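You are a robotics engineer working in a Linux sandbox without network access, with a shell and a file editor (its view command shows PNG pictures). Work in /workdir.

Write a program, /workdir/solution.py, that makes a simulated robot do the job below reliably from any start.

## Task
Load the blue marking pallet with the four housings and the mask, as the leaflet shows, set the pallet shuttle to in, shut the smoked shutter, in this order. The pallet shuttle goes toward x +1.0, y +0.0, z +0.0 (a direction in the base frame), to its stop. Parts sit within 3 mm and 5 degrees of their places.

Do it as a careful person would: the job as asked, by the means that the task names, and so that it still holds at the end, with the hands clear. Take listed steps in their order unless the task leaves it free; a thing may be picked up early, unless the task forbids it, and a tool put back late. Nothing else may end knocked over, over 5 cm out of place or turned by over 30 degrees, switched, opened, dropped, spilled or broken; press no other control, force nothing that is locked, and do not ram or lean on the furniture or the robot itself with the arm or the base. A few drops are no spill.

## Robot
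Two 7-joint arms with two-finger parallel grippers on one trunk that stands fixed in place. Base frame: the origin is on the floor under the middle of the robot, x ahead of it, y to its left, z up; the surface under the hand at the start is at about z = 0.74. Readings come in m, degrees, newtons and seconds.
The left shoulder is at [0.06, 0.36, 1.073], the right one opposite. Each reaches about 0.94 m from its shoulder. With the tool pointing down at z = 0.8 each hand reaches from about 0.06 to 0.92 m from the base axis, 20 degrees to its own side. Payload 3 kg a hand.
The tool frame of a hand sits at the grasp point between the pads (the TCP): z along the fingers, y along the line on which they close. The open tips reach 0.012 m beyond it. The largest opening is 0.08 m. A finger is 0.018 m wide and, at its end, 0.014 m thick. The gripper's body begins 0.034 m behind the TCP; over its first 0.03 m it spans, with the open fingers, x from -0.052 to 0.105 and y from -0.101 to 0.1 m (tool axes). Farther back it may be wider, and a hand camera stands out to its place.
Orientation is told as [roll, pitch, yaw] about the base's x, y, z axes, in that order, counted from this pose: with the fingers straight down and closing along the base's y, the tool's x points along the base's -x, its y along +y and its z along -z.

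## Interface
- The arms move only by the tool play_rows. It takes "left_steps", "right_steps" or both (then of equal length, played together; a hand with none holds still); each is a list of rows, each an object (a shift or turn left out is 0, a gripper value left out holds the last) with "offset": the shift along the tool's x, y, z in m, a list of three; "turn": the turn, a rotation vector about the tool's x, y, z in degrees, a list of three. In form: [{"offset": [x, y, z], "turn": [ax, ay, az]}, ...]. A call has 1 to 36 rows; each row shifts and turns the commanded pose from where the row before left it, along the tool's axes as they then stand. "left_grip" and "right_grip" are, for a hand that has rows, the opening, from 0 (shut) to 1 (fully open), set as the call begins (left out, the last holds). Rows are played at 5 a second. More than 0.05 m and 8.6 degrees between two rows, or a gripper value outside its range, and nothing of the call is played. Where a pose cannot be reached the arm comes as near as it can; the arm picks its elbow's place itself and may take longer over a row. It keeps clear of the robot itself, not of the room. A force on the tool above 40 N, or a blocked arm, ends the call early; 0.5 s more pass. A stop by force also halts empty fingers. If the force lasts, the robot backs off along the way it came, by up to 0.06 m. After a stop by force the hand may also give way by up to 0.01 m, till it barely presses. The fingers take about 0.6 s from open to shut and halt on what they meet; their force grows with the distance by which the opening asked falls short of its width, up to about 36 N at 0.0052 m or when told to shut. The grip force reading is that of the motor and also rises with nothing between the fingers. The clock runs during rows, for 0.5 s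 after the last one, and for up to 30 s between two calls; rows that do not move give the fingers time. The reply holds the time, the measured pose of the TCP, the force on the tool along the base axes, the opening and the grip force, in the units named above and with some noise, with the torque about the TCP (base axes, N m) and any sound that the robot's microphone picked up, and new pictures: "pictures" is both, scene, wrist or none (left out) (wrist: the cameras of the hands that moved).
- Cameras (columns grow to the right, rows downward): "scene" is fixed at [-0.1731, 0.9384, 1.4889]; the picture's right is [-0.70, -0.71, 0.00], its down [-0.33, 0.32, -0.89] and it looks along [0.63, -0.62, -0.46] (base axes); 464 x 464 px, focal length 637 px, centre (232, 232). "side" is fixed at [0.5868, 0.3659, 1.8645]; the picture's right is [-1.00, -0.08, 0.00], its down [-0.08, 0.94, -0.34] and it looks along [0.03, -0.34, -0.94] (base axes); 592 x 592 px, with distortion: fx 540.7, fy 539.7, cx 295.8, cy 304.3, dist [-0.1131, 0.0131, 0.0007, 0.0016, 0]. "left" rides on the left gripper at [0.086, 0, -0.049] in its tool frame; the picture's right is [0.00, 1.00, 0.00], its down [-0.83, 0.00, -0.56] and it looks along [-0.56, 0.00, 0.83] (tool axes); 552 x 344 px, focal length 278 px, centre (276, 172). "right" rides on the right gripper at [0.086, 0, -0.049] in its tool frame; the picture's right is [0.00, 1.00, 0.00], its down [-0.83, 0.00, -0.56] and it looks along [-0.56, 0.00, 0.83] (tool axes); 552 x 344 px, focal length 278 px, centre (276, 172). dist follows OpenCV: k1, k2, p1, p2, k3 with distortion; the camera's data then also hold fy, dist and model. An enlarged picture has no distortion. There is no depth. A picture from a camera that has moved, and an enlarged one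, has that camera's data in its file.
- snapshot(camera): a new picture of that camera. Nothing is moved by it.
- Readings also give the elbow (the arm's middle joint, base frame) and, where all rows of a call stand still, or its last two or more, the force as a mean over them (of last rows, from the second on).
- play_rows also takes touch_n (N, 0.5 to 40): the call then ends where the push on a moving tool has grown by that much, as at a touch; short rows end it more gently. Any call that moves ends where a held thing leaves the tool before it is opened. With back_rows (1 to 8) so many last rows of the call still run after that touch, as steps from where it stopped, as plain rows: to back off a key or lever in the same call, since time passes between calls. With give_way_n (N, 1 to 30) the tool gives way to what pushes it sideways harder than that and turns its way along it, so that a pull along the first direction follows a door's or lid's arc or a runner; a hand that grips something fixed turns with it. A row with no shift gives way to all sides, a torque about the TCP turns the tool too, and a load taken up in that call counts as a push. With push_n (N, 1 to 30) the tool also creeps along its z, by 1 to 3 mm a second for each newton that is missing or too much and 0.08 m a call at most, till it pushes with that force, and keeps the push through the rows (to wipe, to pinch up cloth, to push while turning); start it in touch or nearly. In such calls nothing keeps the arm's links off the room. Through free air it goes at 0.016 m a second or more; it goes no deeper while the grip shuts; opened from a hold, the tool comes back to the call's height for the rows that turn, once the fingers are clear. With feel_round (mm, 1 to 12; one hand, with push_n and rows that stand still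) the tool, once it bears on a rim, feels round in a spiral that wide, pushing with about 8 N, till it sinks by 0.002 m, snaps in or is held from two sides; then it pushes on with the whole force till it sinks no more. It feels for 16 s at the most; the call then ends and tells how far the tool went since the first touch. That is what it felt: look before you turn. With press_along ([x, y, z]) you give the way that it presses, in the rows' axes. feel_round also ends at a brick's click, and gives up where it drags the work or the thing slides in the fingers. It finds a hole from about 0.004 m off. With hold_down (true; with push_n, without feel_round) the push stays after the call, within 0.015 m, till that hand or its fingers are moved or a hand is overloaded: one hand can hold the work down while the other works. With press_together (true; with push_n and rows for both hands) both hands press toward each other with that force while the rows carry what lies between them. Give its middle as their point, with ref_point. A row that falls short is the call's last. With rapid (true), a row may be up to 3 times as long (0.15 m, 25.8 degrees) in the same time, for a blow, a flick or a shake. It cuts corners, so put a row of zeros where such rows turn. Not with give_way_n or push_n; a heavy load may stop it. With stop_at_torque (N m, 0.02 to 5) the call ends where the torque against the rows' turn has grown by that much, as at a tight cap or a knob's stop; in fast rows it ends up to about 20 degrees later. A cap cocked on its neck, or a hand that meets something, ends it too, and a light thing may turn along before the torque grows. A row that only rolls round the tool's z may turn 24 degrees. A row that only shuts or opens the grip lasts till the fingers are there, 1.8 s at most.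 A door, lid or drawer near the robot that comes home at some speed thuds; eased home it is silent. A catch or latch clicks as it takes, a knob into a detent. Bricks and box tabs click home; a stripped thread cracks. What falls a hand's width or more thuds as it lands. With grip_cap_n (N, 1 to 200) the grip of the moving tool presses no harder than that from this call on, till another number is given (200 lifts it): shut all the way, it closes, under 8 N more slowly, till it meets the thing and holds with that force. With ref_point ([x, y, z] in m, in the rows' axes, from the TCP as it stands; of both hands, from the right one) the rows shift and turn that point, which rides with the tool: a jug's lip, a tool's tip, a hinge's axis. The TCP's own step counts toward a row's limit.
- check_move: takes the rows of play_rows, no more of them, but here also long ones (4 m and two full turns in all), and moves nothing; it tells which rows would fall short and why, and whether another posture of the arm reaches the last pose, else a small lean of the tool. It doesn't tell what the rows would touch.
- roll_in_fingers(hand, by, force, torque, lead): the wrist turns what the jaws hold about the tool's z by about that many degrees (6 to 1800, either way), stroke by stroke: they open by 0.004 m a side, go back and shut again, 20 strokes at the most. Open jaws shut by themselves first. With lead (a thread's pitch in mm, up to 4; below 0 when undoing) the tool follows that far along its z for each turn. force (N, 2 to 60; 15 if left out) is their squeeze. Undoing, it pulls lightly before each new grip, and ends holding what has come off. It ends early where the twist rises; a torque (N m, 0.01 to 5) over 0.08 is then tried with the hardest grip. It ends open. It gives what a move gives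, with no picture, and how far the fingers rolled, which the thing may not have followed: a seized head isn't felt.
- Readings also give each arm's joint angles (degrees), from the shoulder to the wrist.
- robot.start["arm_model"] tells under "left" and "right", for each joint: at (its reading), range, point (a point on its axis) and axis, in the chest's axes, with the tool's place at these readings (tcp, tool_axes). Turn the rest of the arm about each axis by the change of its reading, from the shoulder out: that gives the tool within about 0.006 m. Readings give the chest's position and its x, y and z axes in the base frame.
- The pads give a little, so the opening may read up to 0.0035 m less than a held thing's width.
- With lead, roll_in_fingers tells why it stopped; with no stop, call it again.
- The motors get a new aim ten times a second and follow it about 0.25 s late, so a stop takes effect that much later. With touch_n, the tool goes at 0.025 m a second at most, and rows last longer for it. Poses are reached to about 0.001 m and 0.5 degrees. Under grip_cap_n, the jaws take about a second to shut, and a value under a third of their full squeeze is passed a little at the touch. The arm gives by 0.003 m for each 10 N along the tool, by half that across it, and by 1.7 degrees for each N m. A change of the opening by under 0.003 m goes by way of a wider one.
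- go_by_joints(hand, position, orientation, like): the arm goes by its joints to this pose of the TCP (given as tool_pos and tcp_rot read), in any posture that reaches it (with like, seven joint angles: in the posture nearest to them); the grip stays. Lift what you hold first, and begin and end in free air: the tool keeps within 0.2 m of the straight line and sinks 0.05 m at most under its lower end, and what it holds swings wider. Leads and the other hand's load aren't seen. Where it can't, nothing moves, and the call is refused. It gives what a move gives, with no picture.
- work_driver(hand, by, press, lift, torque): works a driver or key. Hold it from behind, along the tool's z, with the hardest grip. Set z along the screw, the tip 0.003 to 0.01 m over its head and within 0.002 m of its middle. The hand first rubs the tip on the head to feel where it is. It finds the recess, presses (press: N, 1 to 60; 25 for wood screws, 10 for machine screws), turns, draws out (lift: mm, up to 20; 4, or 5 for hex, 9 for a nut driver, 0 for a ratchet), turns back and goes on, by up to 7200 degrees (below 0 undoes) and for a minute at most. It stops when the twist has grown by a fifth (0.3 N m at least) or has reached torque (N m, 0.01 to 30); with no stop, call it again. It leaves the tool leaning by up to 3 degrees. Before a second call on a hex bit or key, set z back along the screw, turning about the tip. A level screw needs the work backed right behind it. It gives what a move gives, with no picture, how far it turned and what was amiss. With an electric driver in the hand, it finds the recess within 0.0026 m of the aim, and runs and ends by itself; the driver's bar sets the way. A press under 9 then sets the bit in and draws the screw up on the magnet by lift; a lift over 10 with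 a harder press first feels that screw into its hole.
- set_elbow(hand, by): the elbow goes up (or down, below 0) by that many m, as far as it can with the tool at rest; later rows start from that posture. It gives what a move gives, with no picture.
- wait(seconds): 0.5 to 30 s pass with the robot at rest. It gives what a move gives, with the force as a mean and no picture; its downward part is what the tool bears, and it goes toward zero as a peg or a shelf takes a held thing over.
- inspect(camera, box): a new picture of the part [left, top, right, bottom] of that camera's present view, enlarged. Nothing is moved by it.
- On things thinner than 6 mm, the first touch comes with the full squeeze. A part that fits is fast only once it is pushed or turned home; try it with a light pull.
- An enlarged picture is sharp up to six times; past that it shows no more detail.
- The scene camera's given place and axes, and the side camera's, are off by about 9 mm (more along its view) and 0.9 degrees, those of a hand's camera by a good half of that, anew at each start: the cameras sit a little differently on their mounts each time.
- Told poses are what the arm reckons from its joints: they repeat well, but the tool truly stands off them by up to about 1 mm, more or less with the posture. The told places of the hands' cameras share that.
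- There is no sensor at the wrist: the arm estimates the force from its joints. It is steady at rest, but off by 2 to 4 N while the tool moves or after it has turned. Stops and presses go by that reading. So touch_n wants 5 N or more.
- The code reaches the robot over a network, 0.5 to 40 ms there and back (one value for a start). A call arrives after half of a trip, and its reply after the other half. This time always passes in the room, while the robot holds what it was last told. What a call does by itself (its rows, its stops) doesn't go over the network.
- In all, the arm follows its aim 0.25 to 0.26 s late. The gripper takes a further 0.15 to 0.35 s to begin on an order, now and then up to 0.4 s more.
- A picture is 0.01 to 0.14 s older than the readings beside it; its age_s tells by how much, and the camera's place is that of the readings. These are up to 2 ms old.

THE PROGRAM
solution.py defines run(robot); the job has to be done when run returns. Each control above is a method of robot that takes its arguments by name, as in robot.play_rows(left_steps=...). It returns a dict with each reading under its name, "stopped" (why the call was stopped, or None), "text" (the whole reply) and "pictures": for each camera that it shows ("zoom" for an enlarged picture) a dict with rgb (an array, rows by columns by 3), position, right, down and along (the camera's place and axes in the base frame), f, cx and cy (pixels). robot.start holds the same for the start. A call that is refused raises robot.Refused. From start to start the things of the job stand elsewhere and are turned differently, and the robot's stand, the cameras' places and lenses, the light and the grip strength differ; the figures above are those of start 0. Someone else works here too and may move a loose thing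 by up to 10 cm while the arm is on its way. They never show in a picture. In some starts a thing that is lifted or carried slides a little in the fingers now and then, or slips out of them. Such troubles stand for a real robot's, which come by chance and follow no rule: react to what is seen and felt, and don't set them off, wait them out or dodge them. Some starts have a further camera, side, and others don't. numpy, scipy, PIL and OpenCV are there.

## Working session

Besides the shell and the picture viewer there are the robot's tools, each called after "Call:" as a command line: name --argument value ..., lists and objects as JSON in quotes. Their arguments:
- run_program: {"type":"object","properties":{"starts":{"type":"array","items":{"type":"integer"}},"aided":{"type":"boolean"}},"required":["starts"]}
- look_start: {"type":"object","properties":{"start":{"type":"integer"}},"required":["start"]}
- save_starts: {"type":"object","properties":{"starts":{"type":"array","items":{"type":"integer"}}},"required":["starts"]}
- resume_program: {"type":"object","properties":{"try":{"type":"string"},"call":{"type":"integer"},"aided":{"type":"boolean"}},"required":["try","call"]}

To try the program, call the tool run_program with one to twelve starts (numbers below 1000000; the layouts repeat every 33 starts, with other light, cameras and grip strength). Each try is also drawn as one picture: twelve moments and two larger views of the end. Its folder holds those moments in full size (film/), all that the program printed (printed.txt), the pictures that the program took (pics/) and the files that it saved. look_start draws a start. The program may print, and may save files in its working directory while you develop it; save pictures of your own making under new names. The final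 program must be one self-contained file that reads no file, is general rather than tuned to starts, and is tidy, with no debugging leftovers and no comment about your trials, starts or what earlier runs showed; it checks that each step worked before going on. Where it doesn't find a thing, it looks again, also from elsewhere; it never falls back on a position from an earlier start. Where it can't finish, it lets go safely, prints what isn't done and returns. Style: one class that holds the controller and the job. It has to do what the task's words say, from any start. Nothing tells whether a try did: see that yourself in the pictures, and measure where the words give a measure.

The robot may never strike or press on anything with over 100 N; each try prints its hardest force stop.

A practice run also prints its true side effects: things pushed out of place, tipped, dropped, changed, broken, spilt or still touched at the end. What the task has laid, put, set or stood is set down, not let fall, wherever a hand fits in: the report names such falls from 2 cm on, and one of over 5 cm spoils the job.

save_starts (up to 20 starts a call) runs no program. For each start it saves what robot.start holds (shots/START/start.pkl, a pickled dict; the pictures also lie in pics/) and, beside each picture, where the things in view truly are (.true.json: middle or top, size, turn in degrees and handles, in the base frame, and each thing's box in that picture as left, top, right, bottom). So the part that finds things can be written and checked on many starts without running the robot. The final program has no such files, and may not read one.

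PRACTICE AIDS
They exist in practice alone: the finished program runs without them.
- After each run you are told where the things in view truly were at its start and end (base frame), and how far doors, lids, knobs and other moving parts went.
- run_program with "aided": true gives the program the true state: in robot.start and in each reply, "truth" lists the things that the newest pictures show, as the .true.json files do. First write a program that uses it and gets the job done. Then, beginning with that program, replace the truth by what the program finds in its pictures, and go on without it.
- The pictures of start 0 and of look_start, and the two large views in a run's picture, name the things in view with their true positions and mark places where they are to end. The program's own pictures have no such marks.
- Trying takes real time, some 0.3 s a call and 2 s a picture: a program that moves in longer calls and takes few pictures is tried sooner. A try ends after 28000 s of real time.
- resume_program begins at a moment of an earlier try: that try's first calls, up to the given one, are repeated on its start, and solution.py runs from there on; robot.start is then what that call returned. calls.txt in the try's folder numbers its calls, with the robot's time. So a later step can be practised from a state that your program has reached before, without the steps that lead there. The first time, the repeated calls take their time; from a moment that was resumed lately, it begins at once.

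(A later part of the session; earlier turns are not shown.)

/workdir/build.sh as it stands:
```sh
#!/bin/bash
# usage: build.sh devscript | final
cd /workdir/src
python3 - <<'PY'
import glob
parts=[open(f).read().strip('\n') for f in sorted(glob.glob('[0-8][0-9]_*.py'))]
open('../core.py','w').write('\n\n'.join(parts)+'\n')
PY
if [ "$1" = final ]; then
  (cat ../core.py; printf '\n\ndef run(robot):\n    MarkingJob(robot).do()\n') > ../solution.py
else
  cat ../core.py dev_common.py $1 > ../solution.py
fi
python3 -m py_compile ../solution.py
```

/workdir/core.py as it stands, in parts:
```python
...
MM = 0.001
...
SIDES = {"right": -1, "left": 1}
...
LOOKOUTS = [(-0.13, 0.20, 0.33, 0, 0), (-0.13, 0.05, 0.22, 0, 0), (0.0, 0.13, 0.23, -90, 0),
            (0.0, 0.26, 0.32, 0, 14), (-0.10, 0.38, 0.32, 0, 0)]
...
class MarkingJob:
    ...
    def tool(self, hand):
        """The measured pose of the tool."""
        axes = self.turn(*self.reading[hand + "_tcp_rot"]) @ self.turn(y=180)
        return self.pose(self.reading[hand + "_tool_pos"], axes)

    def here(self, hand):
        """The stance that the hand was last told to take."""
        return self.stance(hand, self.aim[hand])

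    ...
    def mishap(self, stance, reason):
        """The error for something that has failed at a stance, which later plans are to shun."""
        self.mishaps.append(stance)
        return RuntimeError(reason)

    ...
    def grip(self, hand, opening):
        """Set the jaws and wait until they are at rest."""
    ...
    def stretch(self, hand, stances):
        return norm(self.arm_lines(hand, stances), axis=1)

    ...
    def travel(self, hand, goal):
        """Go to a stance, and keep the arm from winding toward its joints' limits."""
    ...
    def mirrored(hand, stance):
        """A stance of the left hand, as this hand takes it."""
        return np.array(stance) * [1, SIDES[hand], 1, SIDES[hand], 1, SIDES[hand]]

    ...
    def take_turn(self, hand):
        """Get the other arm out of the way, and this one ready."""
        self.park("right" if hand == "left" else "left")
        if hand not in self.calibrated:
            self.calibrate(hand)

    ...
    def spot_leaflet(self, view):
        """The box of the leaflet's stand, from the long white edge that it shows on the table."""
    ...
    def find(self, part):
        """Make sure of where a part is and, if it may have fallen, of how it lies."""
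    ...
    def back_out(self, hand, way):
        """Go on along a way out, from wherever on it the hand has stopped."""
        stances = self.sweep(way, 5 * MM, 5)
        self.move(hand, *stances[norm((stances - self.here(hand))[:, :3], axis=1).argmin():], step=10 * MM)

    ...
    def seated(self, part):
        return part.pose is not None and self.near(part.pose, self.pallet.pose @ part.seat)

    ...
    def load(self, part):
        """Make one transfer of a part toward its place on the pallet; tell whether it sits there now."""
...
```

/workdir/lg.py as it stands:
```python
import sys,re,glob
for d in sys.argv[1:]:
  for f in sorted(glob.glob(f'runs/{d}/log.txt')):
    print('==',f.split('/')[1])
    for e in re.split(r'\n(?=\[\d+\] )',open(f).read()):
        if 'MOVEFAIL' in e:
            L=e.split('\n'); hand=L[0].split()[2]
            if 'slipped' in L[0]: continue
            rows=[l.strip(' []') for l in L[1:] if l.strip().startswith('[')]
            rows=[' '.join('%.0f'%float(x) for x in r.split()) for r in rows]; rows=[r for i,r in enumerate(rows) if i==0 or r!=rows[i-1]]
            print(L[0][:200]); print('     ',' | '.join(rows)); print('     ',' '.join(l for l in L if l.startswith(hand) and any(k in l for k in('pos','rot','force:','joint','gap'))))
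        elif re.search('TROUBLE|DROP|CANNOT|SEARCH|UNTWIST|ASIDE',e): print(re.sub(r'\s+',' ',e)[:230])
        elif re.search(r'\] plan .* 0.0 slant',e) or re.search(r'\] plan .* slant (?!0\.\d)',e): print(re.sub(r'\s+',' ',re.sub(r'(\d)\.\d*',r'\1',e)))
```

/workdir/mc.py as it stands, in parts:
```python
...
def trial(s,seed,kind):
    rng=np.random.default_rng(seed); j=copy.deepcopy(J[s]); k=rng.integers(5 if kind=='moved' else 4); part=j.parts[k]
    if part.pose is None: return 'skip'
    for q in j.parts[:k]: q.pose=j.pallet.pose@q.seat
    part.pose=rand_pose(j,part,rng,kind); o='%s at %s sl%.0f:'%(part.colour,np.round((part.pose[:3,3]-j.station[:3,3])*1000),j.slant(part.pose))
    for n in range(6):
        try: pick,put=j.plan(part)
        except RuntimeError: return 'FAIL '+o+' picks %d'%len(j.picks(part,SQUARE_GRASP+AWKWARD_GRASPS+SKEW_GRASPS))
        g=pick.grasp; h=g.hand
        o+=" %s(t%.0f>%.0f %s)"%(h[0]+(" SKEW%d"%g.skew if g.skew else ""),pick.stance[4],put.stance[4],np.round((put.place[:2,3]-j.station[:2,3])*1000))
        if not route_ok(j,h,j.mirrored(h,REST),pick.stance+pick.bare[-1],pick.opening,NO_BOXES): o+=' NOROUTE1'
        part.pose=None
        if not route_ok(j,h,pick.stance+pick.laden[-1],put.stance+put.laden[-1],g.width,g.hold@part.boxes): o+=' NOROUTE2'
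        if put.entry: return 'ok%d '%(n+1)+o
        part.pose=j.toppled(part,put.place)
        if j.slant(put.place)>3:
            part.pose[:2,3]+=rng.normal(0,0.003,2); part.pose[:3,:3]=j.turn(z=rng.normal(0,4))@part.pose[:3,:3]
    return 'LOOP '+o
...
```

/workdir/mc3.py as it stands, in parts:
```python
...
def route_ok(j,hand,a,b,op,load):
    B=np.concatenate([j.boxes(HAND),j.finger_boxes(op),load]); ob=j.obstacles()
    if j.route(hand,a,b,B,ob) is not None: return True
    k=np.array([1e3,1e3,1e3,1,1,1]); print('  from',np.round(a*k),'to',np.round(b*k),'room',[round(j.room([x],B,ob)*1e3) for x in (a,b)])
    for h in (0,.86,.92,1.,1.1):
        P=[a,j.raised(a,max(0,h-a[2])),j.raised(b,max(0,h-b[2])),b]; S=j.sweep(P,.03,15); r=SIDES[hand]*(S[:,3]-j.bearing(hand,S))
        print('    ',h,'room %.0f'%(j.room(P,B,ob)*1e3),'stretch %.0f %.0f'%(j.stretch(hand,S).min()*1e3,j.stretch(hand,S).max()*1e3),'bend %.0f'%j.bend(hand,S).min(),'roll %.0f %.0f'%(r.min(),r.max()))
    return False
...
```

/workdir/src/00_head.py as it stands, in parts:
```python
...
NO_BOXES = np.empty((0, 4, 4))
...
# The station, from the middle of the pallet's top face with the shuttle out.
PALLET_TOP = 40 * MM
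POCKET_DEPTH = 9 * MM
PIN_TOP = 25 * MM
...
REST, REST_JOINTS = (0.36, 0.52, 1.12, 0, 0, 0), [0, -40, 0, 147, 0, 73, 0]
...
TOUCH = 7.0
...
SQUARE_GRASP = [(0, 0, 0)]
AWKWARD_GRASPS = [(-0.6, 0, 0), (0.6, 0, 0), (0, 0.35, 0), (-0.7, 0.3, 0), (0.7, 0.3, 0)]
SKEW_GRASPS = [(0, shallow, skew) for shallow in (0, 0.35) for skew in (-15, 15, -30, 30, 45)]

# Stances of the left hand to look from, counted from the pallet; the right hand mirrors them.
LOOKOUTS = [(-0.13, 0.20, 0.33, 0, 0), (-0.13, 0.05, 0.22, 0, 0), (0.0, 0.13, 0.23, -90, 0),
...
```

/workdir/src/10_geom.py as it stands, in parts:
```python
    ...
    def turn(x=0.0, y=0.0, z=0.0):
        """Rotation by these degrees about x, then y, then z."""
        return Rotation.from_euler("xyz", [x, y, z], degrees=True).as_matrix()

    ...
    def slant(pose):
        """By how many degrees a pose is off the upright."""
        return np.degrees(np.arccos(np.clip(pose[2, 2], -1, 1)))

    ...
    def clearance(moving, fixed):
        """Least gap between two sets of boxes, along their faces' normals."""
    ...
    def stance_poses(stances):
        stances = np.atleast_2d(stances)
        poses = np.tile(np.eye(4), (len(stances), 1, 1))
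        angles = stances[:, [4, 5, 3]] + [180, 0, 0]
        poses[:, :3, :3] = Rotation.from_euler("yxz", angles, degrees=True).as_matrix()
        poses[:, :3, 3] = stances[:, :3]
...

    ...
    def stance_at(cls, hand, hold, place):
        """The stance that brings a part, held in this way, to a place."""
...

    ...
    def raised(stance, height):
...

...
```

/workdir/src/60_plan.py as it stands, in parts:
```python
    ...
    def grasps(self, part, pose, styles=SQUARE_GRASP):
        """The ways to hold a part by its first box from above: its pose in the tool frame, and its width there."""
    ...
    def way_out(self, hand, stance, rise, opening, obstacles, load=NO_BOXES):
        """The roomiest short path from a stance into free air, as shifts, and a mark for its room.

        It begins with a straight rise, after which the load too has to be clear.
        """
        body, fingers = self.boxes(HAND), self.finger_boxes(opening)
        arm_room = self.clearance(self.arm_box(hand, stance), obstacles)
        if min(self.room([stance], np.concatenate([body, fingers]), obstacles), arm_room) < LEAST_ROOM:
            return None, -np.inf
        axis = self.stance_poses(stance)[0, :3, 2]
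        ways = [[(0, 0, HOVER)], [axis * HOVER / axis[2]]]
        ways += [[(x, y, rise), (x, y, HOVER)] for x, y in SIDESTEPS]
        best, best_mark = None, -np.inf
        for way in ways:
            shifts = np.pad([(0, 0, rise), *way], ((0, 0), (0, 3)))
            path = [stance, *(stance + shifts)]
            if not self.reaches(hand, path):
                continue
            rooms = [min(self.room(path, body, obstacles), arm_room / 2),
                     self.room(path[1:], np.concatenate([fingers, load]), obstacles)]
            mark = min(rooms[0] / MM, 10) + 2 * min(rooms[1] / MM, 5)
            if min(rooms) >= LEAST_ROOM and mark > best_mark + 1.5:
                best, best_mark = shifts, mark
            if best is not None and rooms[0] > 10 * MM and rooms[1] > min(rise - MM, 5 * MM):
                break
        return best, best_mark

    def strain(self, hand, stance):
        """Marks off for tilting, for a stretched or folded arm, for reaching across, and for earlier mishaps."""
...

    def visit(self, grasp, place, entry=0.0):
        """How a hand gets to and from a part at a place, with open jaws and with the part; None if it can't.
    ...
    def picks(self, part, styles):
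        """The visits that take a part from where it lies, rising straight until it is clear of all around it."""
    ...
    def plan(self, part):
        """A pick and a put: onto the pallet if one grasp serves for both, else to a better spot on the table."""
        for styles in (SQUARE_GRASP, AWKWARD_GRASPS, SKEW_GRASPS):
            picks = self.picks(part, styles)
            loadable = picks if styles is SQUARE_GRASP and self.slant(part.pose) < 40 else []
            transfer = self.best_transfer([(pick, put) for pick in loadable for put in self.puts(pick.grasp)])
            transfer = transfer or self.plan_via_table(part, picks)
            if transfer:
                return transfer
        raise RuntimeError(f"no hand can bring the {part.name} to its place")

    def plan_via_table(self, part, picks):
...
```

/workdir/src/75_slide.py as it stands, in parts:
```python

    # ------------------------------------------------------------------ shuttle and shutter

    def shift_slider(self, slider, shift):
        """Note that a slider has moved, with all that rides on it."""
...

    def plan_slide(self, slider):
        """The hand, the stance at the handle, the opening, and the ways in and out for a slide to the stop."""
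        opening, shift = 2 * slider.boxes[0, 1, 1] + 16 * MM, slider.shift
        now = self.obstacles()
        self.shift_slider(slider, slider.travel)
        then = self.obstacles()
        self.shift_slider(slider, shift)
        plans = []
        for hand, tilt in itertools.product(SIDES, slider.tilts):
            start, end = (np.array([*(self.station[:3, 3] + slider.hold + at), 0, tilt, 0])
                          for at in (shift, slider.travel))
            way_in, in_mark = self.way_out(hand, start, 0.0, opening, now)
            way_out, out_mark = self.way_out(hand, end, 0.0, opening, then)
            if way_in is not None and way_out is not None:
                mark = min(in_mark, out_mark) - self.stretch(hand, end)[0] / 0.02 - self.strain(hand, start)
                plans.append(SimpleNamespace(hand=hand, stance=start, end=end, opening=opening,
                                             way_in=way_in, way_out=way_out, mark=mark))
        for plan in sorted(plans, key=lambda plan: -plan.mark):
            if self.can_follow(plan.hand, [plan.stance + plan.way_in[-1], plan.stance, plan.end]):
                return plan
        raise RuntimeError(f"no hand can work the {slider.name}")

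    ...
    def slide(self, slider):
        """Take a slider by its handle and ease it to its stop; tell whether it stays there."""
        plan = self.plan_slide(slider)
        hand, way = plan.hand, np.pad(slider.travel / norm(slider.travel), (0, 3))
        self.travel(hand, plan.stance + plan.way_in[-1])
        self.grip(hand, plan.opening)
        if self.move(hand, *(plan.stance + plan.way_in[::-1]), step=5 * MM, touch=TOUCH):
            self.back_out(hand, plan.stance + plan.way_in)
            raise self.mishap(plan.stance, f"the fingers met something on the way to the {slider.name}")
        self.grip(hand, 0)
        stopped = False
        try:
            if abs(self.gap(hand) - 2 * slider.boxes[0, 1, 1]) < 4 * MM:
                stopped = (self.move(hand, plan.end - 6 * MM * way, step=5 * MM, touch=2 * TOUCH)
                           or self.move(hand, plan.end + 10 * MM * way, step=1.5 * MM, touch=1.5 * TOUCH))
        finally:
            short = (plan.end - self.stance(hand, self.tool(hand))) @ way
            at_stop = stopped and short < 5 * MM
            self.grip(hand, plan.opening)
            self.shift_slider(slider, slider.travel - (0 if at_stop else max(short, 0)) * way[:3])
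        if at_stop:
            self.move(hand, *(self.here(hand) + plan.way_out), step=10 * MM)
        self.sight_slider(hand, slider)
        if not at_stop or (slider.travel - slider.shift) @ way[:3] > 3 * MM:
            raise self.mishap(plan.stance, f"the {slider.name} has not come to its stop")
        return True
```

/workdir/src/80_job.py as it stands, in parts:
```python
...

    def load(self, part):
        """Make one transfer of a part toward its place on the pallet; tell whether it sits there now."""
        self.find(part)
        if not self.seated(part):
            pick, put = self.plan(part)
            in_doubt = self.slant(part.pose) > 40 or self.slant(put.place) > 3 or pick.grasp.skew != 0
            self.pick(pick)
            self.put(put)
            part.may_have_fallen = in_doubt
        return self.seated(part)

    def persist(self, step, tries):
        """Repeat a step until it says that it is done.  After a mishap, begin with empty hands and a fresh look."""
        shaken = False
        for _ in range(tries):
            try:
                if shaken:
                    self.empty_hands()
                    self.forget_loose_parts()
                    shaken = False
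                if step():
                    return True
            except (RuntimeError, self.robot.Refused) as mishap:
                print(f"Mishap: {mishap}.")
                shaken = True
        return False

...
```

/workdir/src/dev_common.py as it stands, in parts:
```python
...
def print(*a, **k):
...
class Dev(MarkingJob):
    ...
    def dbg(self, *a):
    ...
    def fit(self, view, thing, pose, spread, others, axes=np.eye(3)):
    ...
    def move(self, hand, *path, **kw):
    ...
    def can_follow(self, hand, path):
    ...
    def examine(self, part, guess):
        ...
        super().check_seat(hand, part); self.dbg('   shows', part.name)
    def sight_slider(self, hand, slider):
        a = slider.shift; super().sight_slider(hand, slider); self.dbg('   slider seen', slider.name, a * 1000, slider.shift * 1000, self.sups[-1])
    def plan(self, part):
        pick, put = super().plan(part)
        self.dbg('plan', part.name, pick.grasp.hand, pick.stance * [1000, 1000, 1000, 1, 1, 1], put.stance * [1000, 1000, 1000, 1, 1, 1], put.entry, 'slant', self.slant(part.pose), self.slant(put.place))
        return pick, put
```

View /workdir/v/a.png

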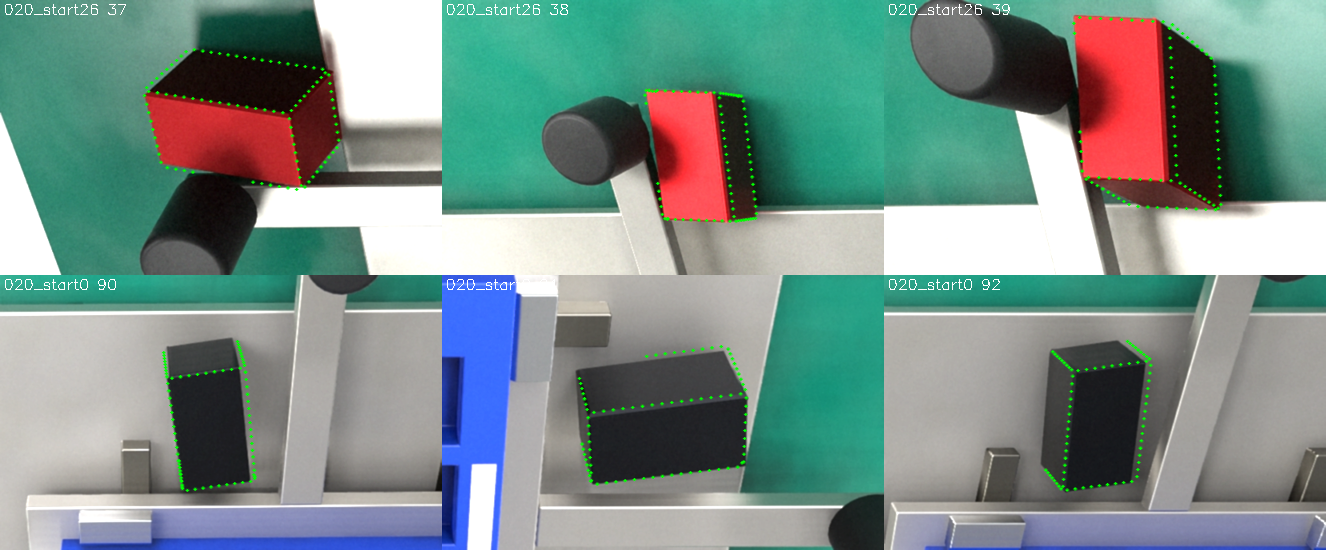

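```bash
cd /workdir && awk 'NR<3' runs/020_start0/calls.txt | cut -c1-150; grep -n -E " 4(2[5-9]|3[0-3])\.[0-9]" runs/020_start0/calls.txt | cut -c1-120 | head -20; grep -n -E " 12[4-9]\.[0-9]" runs/020_start26/calls.txt | cut -c1-120 | head; cat src/dev_elbow.py | head -30; ls runs/020_start0 | head
```

```text
1 3.6 s play_rows
2 4.7 s play_rows
291:291 425.7 s play_rows
292:292 425.7 s inspect
293:293 429.0 s play_rows
294:294 429.0 s inspect
100:100 127.2 s play_rows
101:101 127.2 s inspect
class Elb(Dev):
    def travel(self, hand, goal):
        self.follow_route(hand, goal)
        q = self.reading[hand + '_joint angles']; t = self.reading['clock']; e = self.reading[hand + '_elbow']; p = self.tool(hand)
        if MODE == 1 or self.at_rest(hand):
            self.reading = self.robot.set_elbow(hand=hand, by=0.3)
            self.dbg('ELB', hand[0], np.round(goal * [1000, 1000, 1000, 1, 1, 1])[:5], np.round(q[:3]), np.round(self.reading[hand + '_joint angles'][:3]), 'dz %.0f' % (1000 * (self.reading[hand + '_elbow'][2] - e[2])), 't %.1f' % (self.reading['clock'] - t), 'tool %.1f' % (1000 * norm((self.tool(hand) - p)[:3, 3])), self.reading['stopped'])
            if not hasattr(self, 'shown'): self.shown = 1; print(self.reading['text'][:400])
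        else:
            self.dbg('ELB', hand[0], np.round(goal * [1000, 1000, 1000, 1, 1, 1])[:5], np.round(q[:3]))
MODE = 1
def run(robot):
    global MODE
    j = Elb(robot)
    try:
        j.find_station()
        for MODE in (1, 0):
            for _ in j.tour(list(itertools.product(SIDES, LOOKOUTS))): pass
            j.park('left'); j.park('right')
    except Exception:
        traceback.print_exc()
calls.txt
film
film.png
fits.pkl
log.txt
pics
printed.txt
solution.py
view001.pkl
view002.pkl
```

```bash
cd /workdir && python3 - <<'EOF'
import pickle,glob,numpy as np
from numpy.linalg import inv
for run in ('020_start0','020_start26'):
    m={}
    for f in sorted(glob.glob(f'runs/{run}/view*.pkl')):
        d=pickle.load(open(f,'rb')); m[d['hand']]=inv(d['tool'])@d['camera']
    print(run,{k:v[:3,3] for k,v in m.items()})
EOF
cat > src/dev_resume.py <<'EOF'
import glob
class Proxy:
    def __init__(s, robot, n):
        s.r = robot; s.start = dict(robot.start); s.start['pictures'] = pickle.load(open(f'/workdir/shots/{n % 33}/start.pkl', 'rb'))['pictures']
    def __getattr__(s, k): return getattr(s.r, k)
def restore(robot, run, last, cls=None):
    n = int(run.split('start')[1]); j = (cls or Dev)(Proxy(robot, n))
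    V = [pickle.load(open(f, 'rb')) for f in sorted(glob.glob(f'/workdir/runs/{run}/view*.pkl'))[:last]]
    for d in V: j.mount[d['hand']] = inv(d['tool']) @ d['camera']
    j.calibrated = set(SIDES); j.station = V[-1]['station']
    for p in j.parts + [j.pallet]: p.pose = V[-1]['poses'][p.name]
    for hand, st in itertools.product(SIDES, LOOKOUTS):
        s = j.mirrored(hand, [*st, 0]) + [*j.station[:3, 3], 0, 0, 0]
        want = j.stance_poses(s)[0]
        C = [d for d in V[:30] if d['hand'] == hand and d['f'] < 300]
        d = dict(min(C, key=lambda d: norm(d['tool'] - want))); d['image'] = d['image'].astype(np.float32)
        j.first_views[hand, st] = SimpleNamespace(**d)
        if not len(j.leaflet): j.leaflet = j.spot_leaflet(j.first_views[hand, st])
    return j
EOF
cat > src/dev_drag.py <<'EOF'
def run(robot):
    j = restore(robot, '020_start0', 94); part = j.parts[2]
    try:
        pose = j.pose(j.station[:3, 3] + np.array([-73.6, -32, -20.9]) * MM, j.turn(x=90, z=7.5))
        part.pose = pose; hand = 'right'
        for shift, yaw in (((-25, -8), 0), ((15, 5), 0), ((0, -20), 0)):
            j.take_turn(hand)
            top = np.array([*part.pose[:3, 3], yaw, 0, 0]); top[2] += 24 * MM
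            j.travel(hand, j.raised(top, 0.04)); j.grip(hand, 0)
            j.move(hand, j.raised(top, 0.003), step=5 * MM, touch=7)
            j.move(hand, j.raised(top, -0.008), step=2 * MM, touch=6)
            j.reading = robot.wait(seconds=0.5)
            print('down', (j.tool(hand)[:3, 3] - top[:3]) * 1000, j.reading[hand + '_force'])
            t = j.move(hand, j.here(hand) + [shift[0] * MM, shift[1] * MM, 0, 0, 0, 0], step=2 * MM, touch=14)
            j.reading = robot.wait(seconds=0.5)
            print('drawn', t, (j.tool(hand)[:3, 3] - top[:3]) * 1000, j.reading[hand + '_force'])
            j.move(hand, j.raised(j.here(hand), 0.04), step=0.01)
            j.examine(part, part.pose)
            print('now', (part.pose[:3, 3] - j.station[:3, 3]) * 1000, j.slant(part.pose), part.pose[:3, 0])
    except Exception:
        traceback.print_exc()
EOF
./build.sh "dev_resume.py dev_drag.py"
```

```text
020_start0 {'right': array([ 0.0818006 , -0.00261354, -0.04213975]), 'left': array([ 0.08186403, -0.00441209, -0.04199435])}
020_start26 {'right': array([ 0.08278019, -0.00260458, -0.04261775]), 'left': array([ 0.08079933,  0.00233058, -0.04174803])}
```

Call:
resume_program --try "020_start0" --call 294

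```text
start 0: the program ran to its end; ended at 580 s after 79 calls; force stops 0; side effects: none; picture: runs/021_start0/film.png
truly, at the start (base frame, m): sensor housing middle [0.543, 0.35, 0.751], turned 58.0 degrees; sensor housing middle [0.622, -0.16, 0.751], turned 123.0 degrees; sensor housing middle [0.531, 0.217, 0.751], turned -84.0 degrees; sensor housing middle [0.725, -0.174, 0.751], turned -142.0 degrees; marking mask middle [0.86, 0.364, 0.751], turned 31.0 degrees; pallet shuttle middle [0.673, 0.09, 0.763], slid to 0.0 (shut 0.0, open 0.195); smoked shutter middle [0.818, 0.09, 0.894], slid to 0.0846 (shut 0.0, open 0.085); marking pallet middle [0.685, 0.09, 0.785], turned -90.0 degrees
truly, at the end (base frame, m): sensor housing middle [0.685, 0.137, 0.782], turned 90.0 degrees; sensor housing middle [0.685, 0.106, 0.782], turned 90.0 degrees; sensor housing middle [0.607, 0.048, 0.76], turned 99.0 degrees; sensor housing middle [0.725, -0.174, 0.751], turned -142.0 degrees; marking mask middle [0.86, 0.364, 0.751], turned 31.0 degrees; pallet shuttle middle [0.673, 0.09, 0.763], slid to 0.0 (shut 0.0, open 0.195); smoked shutter middle [0.818, 0.09, 0.894], slid to 0.0846 (shut 0.0, open 0.085); marking pallet middle [0.685, 0.09, 0.785], turned -90.0 degrees
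truly, parts that move: pallet shuttle slides from 0 (shut) to 195 (open) mm: 0 at the start, 0 to 0.1 on the way, 0 at the end; smoked shutter slides from 0 (shut) to 85 (open) mm: 84.6 at the start, 84.6 to 84.6 on the way, 84.6 at the end
down [0.53 0.32 1.28] [0.4, -0.8, 0.5]
drawn False [-24.77  -8.68   1.38] [-1.7, -0.2, -1.5]
now [-84.1  -36.31 -20.25] 88.65864755593944 [ 0.99  0.15 -0.  ]
down [0.63 0.72 0.53] [0.2, -0.3, -0.3]
drawn False [15.63  4.92  0.63] [-0.9, 0.3, 0.5]
now [-77.45 -34.26 -20.3 ] 89.29368800160488 [-0.99 -0.13 -0.01]
down [0.77 0.37 0.68] [0.3, -1.1, 0.1]
drawn False [  0.47 -19.33   0.58] [-0.7, 0.8, -0.6]
now [-76.36 -41.77 -20.71] 89.4993602330692 [ 0.99  0.16 -0.01]
```

```bash
cd /workdir && python3 - <<'EOF'
s=open('src/dev_drag.py').read()
s=s.replace("            j.reading = robot.wait(seconds=0.5)\n            print('down'","            j.move(hand, j.raised(j.here(hand), -2 * MM))\n            j.reading = robot.wait(seconds=0.5)\n            print('down'")
s=s.replace("(((-25, -8), 0), ((15, 5), 0), ((0, -20), 0))","(((-20, -8), 0), ((0, -25), 0), ((-25, -10), 0), ((0, -25), 0))")
open('src/dev_drag.py','w').write(s)
EOF
./build.sh "dev_resume.py dev_drag.py"
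```

```text
(no output)
```

Call:
resume_program --try "020_start0" --call 294

```text
start 0: the program ran to its end; ended at 638 s after 111 calls; force stops 0; side effects: none; picture: runs/022_start0/film.png
truly, at the start (base frame, m): sensor housing middle [0.543, 0.35, 0.751], turned 58.0 degrees; sensor housing middle [0.622, -0.16, 0.751], turned 123.0 degrees; sensor housing middle [0.531, 0.217, 0.751], turned -84.0 degrees; sensor housing middle [0.725, -0.174, 0.751], turned -142.0 degrees; marking mask middle [0.86, 0.364, 0.751], turned 31.0 degrees; pallet shuttle middle [0.673, 0.09, 0.763], slid to 0.0 (shut 0.0, open 0.195); smoked shutter middle [0.818, 0.09, 0.894], slid to 0.0846 (shut 0.0, open 0.085); marking pallet middle [0.685, 0.09, 0.785], turned -90.0 degrees
truly, at the end (base frame, m): sensor housing middle [0.685, 0.137, 0.782], turned 90.0 degrees; sensor housing middle [0.685, 0.106, 0.782], turned 90.0 degrees; sensor housing middle [0.567, -0.007, 0.757], turned 0.0 degrees; sensor housing middle [0.725, -0.174, 0.751], turned -142.0 degrees; marking mask middle [0.86, 0.364, 0.751], turned 31.0 degrees; pallet shuttle middle [0.673, 0.09, 0.763], slid to 0.0 (shut 0.0, open 0.195); smoked shutter middle [0.818, 0.09, 0.894], slid to 0.0846 (shut 0.0, open 0.085); marking pallet middle [0.685, 0.09, 0.785], turned -90.0 degrees
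truly, parts that move: pallet shuttle slides from 0 (shut) to 195 (open) mm: 0 at the start, 0 to 0 on the way, 0 at the end; smoked shutter slides from 0 (shut) to 85 (open) mm: 84.6 at the start, 84.6 to 84.6 on the way, 84.6 at the end
down [0.63 0.22 1.18] [-0.9, -1.1, 4.3]
drawn False [-18.27  -7.28   1.18] [0.0, 0.7, 2.8]
now [-92.8  -39.65 -20.59] 89.38096262996343 [ 0.99  0.14 -0.01]
down [0.63 0.26 0.77] [0.9, -0.3, 3.9]
drawn False [  0.53 -23.64   0.87] [-1.4, 1.2, 4.4]
now [-92.97 -64.64 -20.21] 90.65270148520794 [ 0.99  0.15 -0.03]
down [0.39 0.26 0.49] [-1.1, -0.7, 3.5]
drawn False [-25.21  -9.64  -0.11] [-0.3, -0.3, 3.0]
now [-114.38  -73.3   -22.65] 93.1050746888483 [-0.94 -0.15 -0.32]
down [0.31 0.21 3.53] [0.0, -0.5, 3.9]
drawn False [  0.21 -23.39   3.03] [-0.8, 0.9, 2.7]
now [-117.33  -97.06  -23.27] 90.63477107683605 [0.96 0.13 0.24]
```

```bash
cd /workdir && python3 - <<'EOF'
def sub(f, a, b, n=1):
    s=open(f).read()
    assert s.count(a)==n, (f,a,s.count(a))
    open(f,'w').write(s.replace(a,b))
s=open('src/75_slide.py').read()
i=s.index('    def plan_slide'); j=s.index('    def sight_slider')
s=s[:i]+'''    def plan_slide(self, slider):
        """The stroke that takes a slider by its handle to its stop."""
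        opening, shift = 2 * slider.boxes[0, 1, 1] + 16 * MM, slider.shift
        now = self.obstacles()
        self.shift_slider(slider, slider.travel)
        then = self.obstacles()
        self.shift_slider(slider, shift)
        starts = [(hand, np.array([*(self.station[:3, 3] + slider.hold + shift), 0, tilt, 0]))
                  for hand, tilt in itertools.product(SIDES, slider.tilts)]
        stroke = self.best_stroke(starts, slider.travel - shift, opening, now, then)
        if stroke is None:
            raise RuntimeError(f"no hand can work the {slider.name}")
        return stroke

'''+s[j:]
i=s.index('        plan = self.plan_slide(slider)'); j=s.index('        self.grip(hand, 0)\n        stopped')
s=s[:i]+'''        plan = self.plan_slide(slider)
        hand, way = plan.hand, np.pad(slider.travel / norm(slider.travel), (0, 3))
        if self.begin_stroke(plan):
            self.back_out(hand, plan.stance + plan.way_in)
            raise self.mishap(plan.stance, f"the fingers met something on the way to the {slider.name}")
'''+s[j:]
s=s.replace('plan.','stroke.').replace('(plan)','(stroke)').replace('plan = self','stroke = self')
s=s.replace('''    # ------------------------------------------------------------------ shuttle and shutter
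''','''    # ------------------------------------------------------------------ dragging and sliding

    def best_stroke(self, starts, shift, opening, now, then):
        """The best way to begin at one of these starts (hand and stance), make a shift and get away; or None.

        now, then: the obstacles before and after the shift.
        """
        strokes = []
        for hand, stance in starts:
            end = stance + np.pad(shift, (0, 3))
            way_in, in_mark = self.way_out(hand, stance, 0.0, opening, now)
            way_out, out_mark = self.way_out(hand, end, 0.0, opening, then)
            if way_in is not None and way_out is not None:
                mark = min(in_mark, out_mark) - self.stretch(hand, end)[0] / 0.02 - self.strain(hand, stance)
                strokes.append(SimpleNamespace(hand=hand, stance=stance, end=end, opening=opening,
                                               way_in=way_in, way_out=way_out, mark=mark))
        for stroke in sorted(strokes, key=lambda stroke: -stroke.mark)[:8]:
            if self.can_follow(stroke.hand, [stroke.stance + stroke.way_in[-1], stroke.stance, stroke.end]):
                return stroke
        return None

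    def begin_stroke(self, stroke):
        """Go to where a stroke begins; tell whether the fingers met something on the way."""
        self.travel(stroke.hand, stroke.stance + stroke.way_in[-1])
        self.grip(stroke.hand, stroke.opening)
        return self.move(stroke.hand, *(stroke.stance + stroke.way_in[::-1]), step=5 * MM, touch=TOUCH)

    def plan_drag(self, part):
        """A stroke of shut fingers on top of a part that draws it to where most grasps fit."""
        obstacles, shifts = self.obstacles(without=part), []
        boxes = self.pose([0, 0, 3 * MM]) @ part.pose @ part.boxes
        least_room = min(self.clearance(boxes, obstacles), 0) - MM
        for length, bearing in itertools.product((15 * MM, 30 * MM), range(0, 360, 30)):
            shift = self.turn(z=bearing) @ [length, 0, 0]
            end = self.pose(shift) @ part.pose
            room = min(self.clearance(self.pose(share * shift) @ boxes, obstacles) for share in (0.2, 0.5, 1))
            if room > least_room and end[0, 3] > self.station[0, 3] - TABLE_FRONT:
                fitting = sum(self.visit(grasp, end) is not None for grasp in self.grasps(part, end))
                shifts.append((fitting + abs(end[1, 3] - self.station[1, 3]) / (10 * MM), shift))
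        starts = [(grasp.hand, self.stance_at(grasp.hand, grasp.hold, part.pose))
                  for grasp in self.grasps(part, part.pose, ON_TOP)]
        for _, shift in sorted(shifts, key=lambda entry: -entry[0]):
            stroke = self.best_stroke(starts, shift, 0.0, obstacles, obstacles)
            if stroke:
                return stroke
        raise RuntimeError(f"no hand can get at the {part.name}")

    def drag(self, part):
        """Press lightly on a part that no grasp fits, and draw it toward the open."""
        stroke = self.plan_drag(part)
        hand = stroke.hand
        if not self.begin_stroke(stroke):
            self.move(hand, self.raised(stroke.stance, -6 * MM), step=2 * MM, touch=TOUCH)
        pressing = self.raised(self.here(hand), -2 * MM)
        self.move(hand, pressing)
        self.move(hand, pressing + stroke.end - stroke.stance, step=2 * MM, touch=2 * TOUCH)
        part.pose, part.may_have_fallen = self.pose((self.here(hand) - pressing)[:3]) @ part.pose, True
        self.move(hand, *(self.raised(self.here(hand), 5 * MM) + stroke.way_out), step=10 * MM)
''')
open('src/75_slide.py','w').write(s)
sub('src/00_head.py','''for skew in (-15, 15, -30, 30, 45)]
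''','''for skew in (-15, 15, -30, 30, 45)]
ON_TOP = [(0, 1, 0), (0, 1, 45)]
''')
sub('src/00_head.py','''PALLET_TOP = 40 * MM
''','''TABLE_FRONT = 165 * MM
PALLET_TOP = 40 * MM
''')
sub('src/60_plan.py','''        raise RuntimeError(f"no hand can bring the {part.name} to its place")
''','''        return None
''')
sub('src/60_plan.py','''"""A pick and a put: onto the pallet if one grasp serves for both, else to a better spot on the table."""''','''"""A pick and a put: onto the pallet if one grasp serves for both, else to the table; or None."""''')
s=open('src/80_job.py').read()
i=s.index('    def load'); j=s.index('    def persist')
s=s[:i]+'''    def load(self, part):
        """Bring a part one step toward its place on the pallet; tell whether it sits there now."""
        self.find(part)
        if self.seated(part):
            return True
        transfer = self.plan(part)
        if transfer is None:
            self.drag(part)
            return False
        pick, put = transfer
        in_doubt = self.slant(part.pose) > 40 or self.slant(put.place) > 3 or pick.grasp.skew != 0
        self.pick(pick)
        self.put(put)
        part.may_have_fallen = in_doubt
        return self.seated(part)

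'''+s[j:]
open('src/80_job.py','w').write(s)
sub('src/dev_common.py','''        pick, put = super().plan(part)
''','''        t = super().plan(part)
        if t is None: self.dbg('TROUBLE no grasp', part.name, (part.pose[:3, 3] - self.station[:3, 3]) * 1000); return None
        pick, put = t
''')
open('src/dev_common.py','a').write('''    def plan_drag(self, part):
        s = super().plan_drag(part); self.dbg('DROP drag', s.hand, s.stance * [1000, 1000, 1000, 1, 1, 1], (s.end - s.stance)[:2] * 1000); return s
''')
sub('mc.py','''        try: pick,put=j.plan(part)
        except RuntimeError: return 'FAIL '+o+' picks %d'%len(j.picks(part,SQUARE_GRASP+AWKWARD_GRASPS+SKEW_GRASPS))
''','''        t=j.plan(part)
        if t is None:
            try: k=j.plan_drag(part)
            except RuntimeError: return 'FAIL '+o+' picks %d'%len(j.picks(part,SQUARE_GRASP+AWKWARD_GRASPS+SKEW_GRASPS))
            sh=(k.end-k.stance)[:3]; o+=' DRAG %s(y%.0f t%.0f %s)'%(k.hand[0],k.stance[3],k.stance[4],np.round(sh[:2]*1000))
            if not route_ok(j,k.hand,j.mirrored(k.hand,REST),k.stance+k.way_in[-1],0,NO_BOXES): o+=' NOROUTE0'
            part.pose=j.pose(sh)@part.pose; continue
        pick,put=t
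''')
sub('mc.py','for n in range(6)','for n in range(8)')
EOF
./build.sh dev_fumble.py; sed -n '/def slide/,$p' src/75_slide.py; export OMP_NUM_THREADS=1; (timeout 560 python3 mc.py fallen 0 150 > v/mcf1.txt &  timeout 560 python3 mc.py fallen 150 300 > v/mcf2.txt; wait); cat v/mcf[12].txt | wc -l; grep -hE "DRAG|FAIL|LOOP|NOROUTE" v/mcf[12].txt
```

```text
    def slide(self, slider):
        """Take a slider by its handle and ease it to its stop; tell whether it stays there."""
        stroke = self.plan_slide(slider)
        hand, way = stroke.hand, np.pad(slider.travel / norm(slider.travel), (0, 3))
        if self.begin_stroke(stroke):
            self.back_out(hand, stroke.stance + stroke.way_in)
            raise self.mishap(stroke.stance, f"the fingers met something on the way to the {slider.name}")
        self.grip(hand, 0)
        stopped = False
        try:
            if abs(self.gap(hand) - 2 * slider.boxes[0, 1, 1]) < 4 * MM:
                stopped = (self.move(hand, stroke.end - 6 * MM * way, step=5 * MM, touch=2 * TOUCH)
                           or self.move(hand, stroke.end + 10 * MM * way, step=1.5 * MM, touch=1.5 * TOUCH))
        finally:
            short = (stroke.end - self.stance(hand, self.tool(hand))) @ way
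            at_stop = stopped and short < 5 * MM
            self.grip(hand, stroke.opening)
            self.shift_slider(slider, slider.travel - (0 if at_stop else max(short, 0)) * way[:3])
        if at_stop:
            self.move(hand, *(self.here(hand) + stroke.way_out), step=10 * MM)
        self.sight_slider(hand, slider)
        if not at_stop or (slider.travel - slider.shift) @ way[:3] > 3 * MM:
            raise self.mishap(stroke.stance, f"the {slider.name} has not come to its stop")
        return True
300
12 12 0.69 FAIL black at [ 68 -9 -20] sl90: picks 0 4s
52 19 0.43 FAIL gold at [ 89 -96 -20] sl90: picks 0 5s
56 23 0.79 FAIL silver at [ 40 -107 -21] sl0: picks 0 4s
67 1 0.69 FAIL gold at [ 59 -97 -21] sl180: picks 0 5s
84 18 0.58 ok4 black at [178 150 -29] sl180: DRAG l(y-81 t-32 [-15 26]) l(t45>-20 [ 0 190]) l(t-10>45 [-145 -75]) r(t0>-0 [ 0 -17]) 3s
109 10 0.73 ok4 black at [ 39 119 -21] sl180: DRAG l(y-35 t-20 [-26 15]) l(t-10>45 [ 0 190]) l(t32>-20 [-145 75]) l(t0>-0 [ 0 -17]) 2s
112 13 0.69 FAIL red at [ 57 93 -20] sl90: picks 0 3s
116 17 0.73 ok2 red at [-147 -29 -29] sl0: DRAG r(y91 t-0 [ 0 -30]) l(t-10>-10 [ 0 48]) 6s
131 32 0.69 FAIL silver at [ 77 1 -21] sl180: picks 0 5s
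148 16 0.43 FAIL red at [ 77 109 -21] sl180: picks 0 8s
150 18 0.58 FAIL black at [ 76 5 -20] sl90: picks 0 5s
176 11 0.73 ok2 red at [-155 -30 -29] sl0: DRAG r(y53 t-20 [ 15 -26]) l(t10>10 [ 0 48]) 5s
177 12 0.69 FAIL black at [105 94 -21] sl180: picks 0 3s
184 19 0.43 FAIL silver at [ 69 10 -21] sl0: picks 0 4s
234 3 0.43 ok2 silver at [ 39 -150 -28] sl90: l(t32>-20 [-145 75]) NOROUTE2 l(t0>-0 [ 0 17]) 1s
243 12 0.69 ok3 gold at [ 76 -145 -20] sl90: r(t-32>-20 [-145 75]) NOROUTE2 r(t-0>45 [-145 75]) r(t10>10 [ 0 -48]) 2s
267 3 0.43 FAIL black at [ 68 22 -21] sl0: picks 0 3s
276 12 0.69 FAIL black at [128 152 -28] sl90: picks 0 4s
```

```bash
cd /workdir && grep -n -E "mask|TROUBLE|MOVEFAIL|DROP" runs/016_start2/log.txt | grep -v " fit " | cut -c1-220 | head -20; grep -n -A14 "MOVEFAIL.*mask" runs/016_start2/log.txt | cut -c1-150 | head -30;  grep -n "calib" runs/016_start2/log.txt | cut -c1-200; python3 lg.py 020_start13 020_start20 020_start6 020_start12| cut -c1-200
```

```text
39:[83] DROP red housing [-71.66  74.08  62.85]
40:[83] TROUBLE (dropped)
147:[254] DROP silver housing [ -3.52 -28.16  53.87]
148:[254] TROUBLE (dropped)
264:[440] MOVEFAIL right the right hand fell short of its aim 
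277:[440] TROUBLE the right hand fell short of its aim
353:[532] plan mask left [ 652.36  255.78  760.48 -115.83  -10.      0.  ] [484.23  39.72 813.12  -0.76 -10.     0.  ] 0.01 slant 0.0 0.0
358:[554] DROP mask [-35.01  17.29  58.71]
359:[554] TROUBLE (dropped)
389:[637] SEARCH mask guess [404.2   80.14 768.34] found [402.87  76.63 766.05] tilt 169.98 mark 0.54 [129, 130, 131, 132, 133]
390:[637] TROUBLE no hand can bring the mask to its place
420:[723] SEARCH mask guess [403.65  79.83 768.83] found [403.    76.76 766.29] tilt 169.86 mark 0.48 [155, 156, 157, 158, 159]
421:[723] TROUBLE no hand can bring the mask to its place
451:[805] SEARCH mask guess [409.37  79.59 764.94] found [403.59  75.62 762.5 ] tilt 9.18 mark 0.43 [181, 182, 183, 184, 185]
453:[817] plan mask left [403.16  78.62 781.26  11.98   0.61  -9.16] [485.09  39.71 811.65  -0.76  -0.     0.  ] 0.01 slant 9.18 0.0
457:[831] MOVEFAIL left the mask slipped out of the fingers 
470:[831] TROUBLE the mask slipped out of the fingers
500:[910] SEARCH mask guess [407.48  80.88 767.31] found [402.06  77.55 767.  ] tilt 171.35 mark 0.49 [208, 209, 210, 211, 212]
501:[910] TROUBLE no hand can bring the mask to its place
531:[994] SEARCH mask guess [406.67  80.08 766.34] found [402.9   75.54 762.93] tilt 8.1 mark 0.4 [234, 235, 236, 237, 238]
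457:[831] MOVEFAIL left the mask slipped out of the fingers 
458- [[403.67  78.52 780.9   11.5    1.58  -9.14]
459- [403.67  78.52 801.9   11.5    1.58  -9.14]
460- [403.67  78.52 820.9   11.5    1.58  -9.14]] 
461- left_tool_pos: [0.4015, 0.0803, 0.8175]
462-left_tcp_rot: [-8.6, 1.8, 11.3]
463-left_force: [-0.7, -0.9, -1.5]
464-left_torque: [0.34, 0.08, -0.12]
465-left_finger_gap: 0.0
466-left_grip_force: 20.1
467-left_joint angles: [40.2, 13.1, 1.5, 149.9, 29.5, 12.8, 24.6]
468-left_elbow: [0.1739, 0.26, 1.362]
469-left joints allow a turn about the tool's z of: [300.0, -110.0]
470-[831] TROUBLE the mask slipped out of the fingers
471-[836]       j left [ 354.72  240.2  1109.51    0.     -0.      0.  ] [30.7, -44.6, -7.2, 152.3, -5.3, 72.1, 27.2]
7:[24] calib right [-0.66 -7.75  2.25] [0.08 0.21 0.39] [484.67  39.74 779.92] -0.13 0.23
26:[52] calib left [ 0.53 -0.13  4.09] [-0.12 -0.27  0.89] [484.72  40.2  779.51] -0.97 0.44
== 020_start13
[95] DROP red housing [-42.46 5.18 51.17]
[95] TROUBLE (dropped).
[160] SEARCH red housing guess [592.42 50.34 763.27] found [592.53 51.02 758.94] mark 0.63 [39, 40, 41, 42, 43]
[160] SEARCH tilt 0.2
[310] DROP gold housing [ -38.62 -112.05 55.47]
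[310] TROUBLE (dropped).
[358] SEARCH gold housing guess [ 646.55 -134.38 750.99] found [ 645.68 -128.32 759.14] mark 0.66 [65, 66, 67, 68, 69]
[358] SEARCH tilt 0.3
[417] DROP mask [-36.97 14.88 58.03]
[417] TROUBLE (dropped).
[482] SEARCH mask guess [624.03 -11.92 769.47] found [611.28 -23.58 766.97] mark 0.62 [87, 88, 89, 90, 91]
[482] SEARCH tilt 167.05
[482] TROUBLE no hand can bring the mask to its place.
[545] SEARCH mask guess [623.71 -10.81 769.63] found [611.19 -24.27 769.86] mark 0.63 [104, 105, 106, 107, 108]
[545] SEARCH tilt 168.77
[545] TROUBLE no hand can bring the mask to its place.
[609] SEARCH mask guess [607.27 -24.41 767.55] found [610.55 -24.24 768.55] mark 0.63 [121, 122, 123, 124, 125]
[609] SEARCH tilt 167.62
[609] TROUBLE no hand can bring the mask to its place.
[677] SEARCH mask guess [607.57 -24.11 769.38] found [610.81 -24.25 769.2 ] mark 0.62 [138, 139, 140, 141, 142]
[677] SEARCH tilt 168.55
[677] TROUBLE no hand can bring the mask to its place.
[746] SEARCH mask guess [607.58 -24.2 769.23] found [636.06 -26.19 768.29] mark 0.45 [156, 157, 158, 159, 160]
[746] SEARCH tilt 99.34
[746] TROUBLE no hand can bring the mask to its place.
[814] SEARCH mask guess [619.93 -10.28 758.61] found [610.4 -23.55 764.87] mark 0.58 [174, 175, 176, 177, 178]
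[814] SEARCH tilt 11.28
[814] plan mask left [ 610 -27 783 -183 -1 -11] [ 685 -10 811 -180 0 0] 0 slant 11 0
[841] TROUBLE the mask slipped out of the fingers.
[901] SEARCH mask guess [623.06 -5.18 759.72] found [610.54 -20.06 766.39] mark 0.56 [193, 194, 195, 196, 197]
[901] SEARCH tilt 11.29
[916] plan mask right [610 -23 785 176 -1 -11] [685 -10 811 179 0 0] 0 slant 11 0
[932] TROUBLE the mask slipped out of the fingers.
[993] SEARCH mask guess [624.05 -7.23 769.59] found [609.21 -18.7 770.53] mark 0.66 [211, 212, 213, 214, 215]
[993] SEARCH tilt 168.22
[993] TROUBLE no hand can bring the mask to its place.
[1059] SEARCH mask guess [621.89 -4.66 757.63] found [609.55 -17.68 766.4 ] mark 0.57 [229, 230, 231, 232, 233]
[1059] SEARCH tilt 11.39
[1073] plan mask left [ 610 -21 785 -183 -2 -11 ] [ 685 -10 811 -180 0 0] 0 slant 11 0
== 020_start20
[93] DROP red housing [ 10.73 -117.9 58.36]
[93] TROUBLE (dropped).
[137] SEARCH red housing guess [ 647.51 -136.36 751.01] found [ 645.8 -130.36 758.94] mark 0.63 [38, 39, 40, 41, 42]
[137] SEARCH tilt 0.78
[196] DROP silver housing [-74.99 -83.87 40.04]
[196] TROUBLE (dropped).
[260] SEARCH silver housing guess [556.54 -85.21 756.16] found [559.85 -93.7 760.37] mark 0.46 [64, 65, 66, 67, 68]
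[260] SEARCH tilt 4.23
[260] plan silver housing right [558 -92 775 182 20 4] [488 64 766 180 20 0 ] 0 slant 4 0
[358] DROP black housing [ 5.07 99.58 54.74]
[358] TROUBLE (dropped).
[389] SEARCH black housing guess [647.68 177.35 750.99] found [647.9 176.94 751.16] mark 0.64 [79, 80, 81, 82, 83]
[389] SEARCH tilt 0.95
[503] TROUBLE the mask slipped out of the fingers.
[533] SEARCH mask guess [901.13 296.63 740. ] found [900.46 296.72 739.88] mark 0.55 [94, 95, 96, 97, 98]
[533] SEARCH tilt 0.53
== 020_start6
[128] DROP silver housing [-35.79 39.09 71.21]
[128] TROUBLE (dropped).
[193] SEARCH silver housing guess [496.9 30.95 764.1 ] found [496.31 31.61 752.03] mark 0.55 [51, 52, 53, 54, 55]
[193] SEARCH tilt 90.09
[193] plan silver housing left [496 33 771 -92 -20 0] [488 -85 771 -0 -20 0 ] 0 slant 90 90
[254] SEARCH silver housing guess [489.98 -85.5 752. ] found [489.17 -85.45 753.26] mark 0.58 [57, 58, 59, 60, 61]
[254] SEARCH tilt 87.13
[254] plan silver housing right [489 -85 768 149 -7 0 ] [ 704 -212 765 -90 45 0 ] 0 slant 87 35
[315] SEARCH silver housing guess [ 704.98 -200.5 755.89] found [ 704.77 -209.46 751.41] mark 0.66 [63, 64, 65, 66, 67]
[315] SEARCH tilt 1.46
[323] plan silver housing right [ 704 -209 763 91 -0 -1] [634 6 794 89 0 0 ] 0 slant 1 0
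[379] DROP black housing [-32.44 72.65 54.74]
[379] TROUBLE (dropped).
[442] SEARCH black housing guess [518.58 62.09 755.78] found [516.22 61.8 756.25] mark 0.63 [91, 92, 93, 94, 95]
[442] SEARCH tilt 81.72
[442] plan black housing left [513 63 772 60 23 -11] [489 76 768 -90 -20 0 ] 0 slant 81 38
[501] SEARCH black housing guess [489.98 64.5 756.06] found [490.15 74.44 750.88] mark 0.62 [97, 98, 99, 100, 101]
[501] SEARCH tilt 1.86
[509] plan black housing left [490 74 763 -90 1 0] [635 -26 794 -90 -0 -0 ] 0 slant 1 0
[568] DROP gold housing [-68.83 -70.21 75.32]
[568] TROUBLE (dropped).
[630] SEARCH gold housing guess [ 594.78 -157.71 757.71] found [ 594.54 -159.68 752.24] mark 0.65 [124, 125, 126, 127, 128]
[630] SEARCH tilt 90.1
[630] plan gold housing right [ 594 -158 767 86 10 -0] [489 65 766 90 10 0 ] 0 slant 90 90
[687] SEARCH gold housing guess [489.98 64.5 752. ] found [491.42 64.76 752.21] mark 0.6 [130, 131, 132, 133, 134]
[687] SEARCH tilt 88.0
[687] plan gold housing left [491 65 767 -90 -8 0] [489 -97 765 -90 45 0 ] 0 slant 88 35
[744] SEARCH gold housing guess [489.98 -85.5 755.89] found [489.99 -93.96 751.32] mark 0.64 [136, 137, 138, 139, 140]
[744] SEARCH tilt 1.25
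[744] plan gold housing right [489 -93 763 90 0 -1] [635 -58 794 89 0 0 ] 0 slant 1 0
== 020_start12
[88] DROP red housing [-70.08 38.5 53.78]
[88] TROUBLE (dropped).
[154] SEARCH red housing guess [611.22 77.77 759.79] found [612.94 76.71 759.28] mark 0.49 [42, 43, 44, 45, 46]
[154] SEARCH tilt 1.04
[164] plan red housing right [601 85 774 -37 -0 -0] [526 114 766 0 -0 0 ] 0 slant 1 0
[268] plan black housing left [839 235 766 -86 -20 0 ] [540 116 766 -90 -20 0 ] 0 slant 0 0
[309] DROP black housing [-31.8 116.49 62.51]
[309] TROUBLE (dropped).
[359] SEARCH black housing guess [657.52 161.51 751. ] found [651.87 155.7 759.57] mark 0.51 [67, 68, 69, 70, 71]
[359] SEARCH tilt 1.69
[359] plan black housing left [652 155 772 -84 -1 -1] [684 22 794 -90 -0 -0 ] 0 slant 1 0
[423] DROP gold housing [ -0.32 -128.26 68.59]
[423] TROUBLE (dropped).
[470] SEARCH gold housing guess [ 699.24 -139.65 751. ] found [ 699.94 -140.27 751.47] mark 0.62 [84, 85, 86, 87, 88]
[470] SEARCH tilt 177.71
[470] plan gold housing right [ 697 -141 766 27 -22 0] [672 229 763 180 45 0 ] 0 slant 177 115
[529] SEARCH gold housing guess [685.19 229.91 755.52] found [678.03 229.23 753.37] mark 0.57 [90, 91, 92, 93, 94]
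[529] SEARCH tilt 89.87
[529] plan gold housing left [ 678 229 768 -180 -9 -0] [540 -46 765 -90 45 0 ] 0 slant 89 35
[589] SEARCH gold housing guess [540.19 -35.09 755.89] found [539.95 -46.62 750.42] mark 0.6 [96, 97, 98, 99, 100]
[589] SEARCH tilt 1.18
[589] plan gold housing right [539 -39 768 90 -19 -1] [540 -28 769 90 -20 0 ] 0 slant 1 0
```

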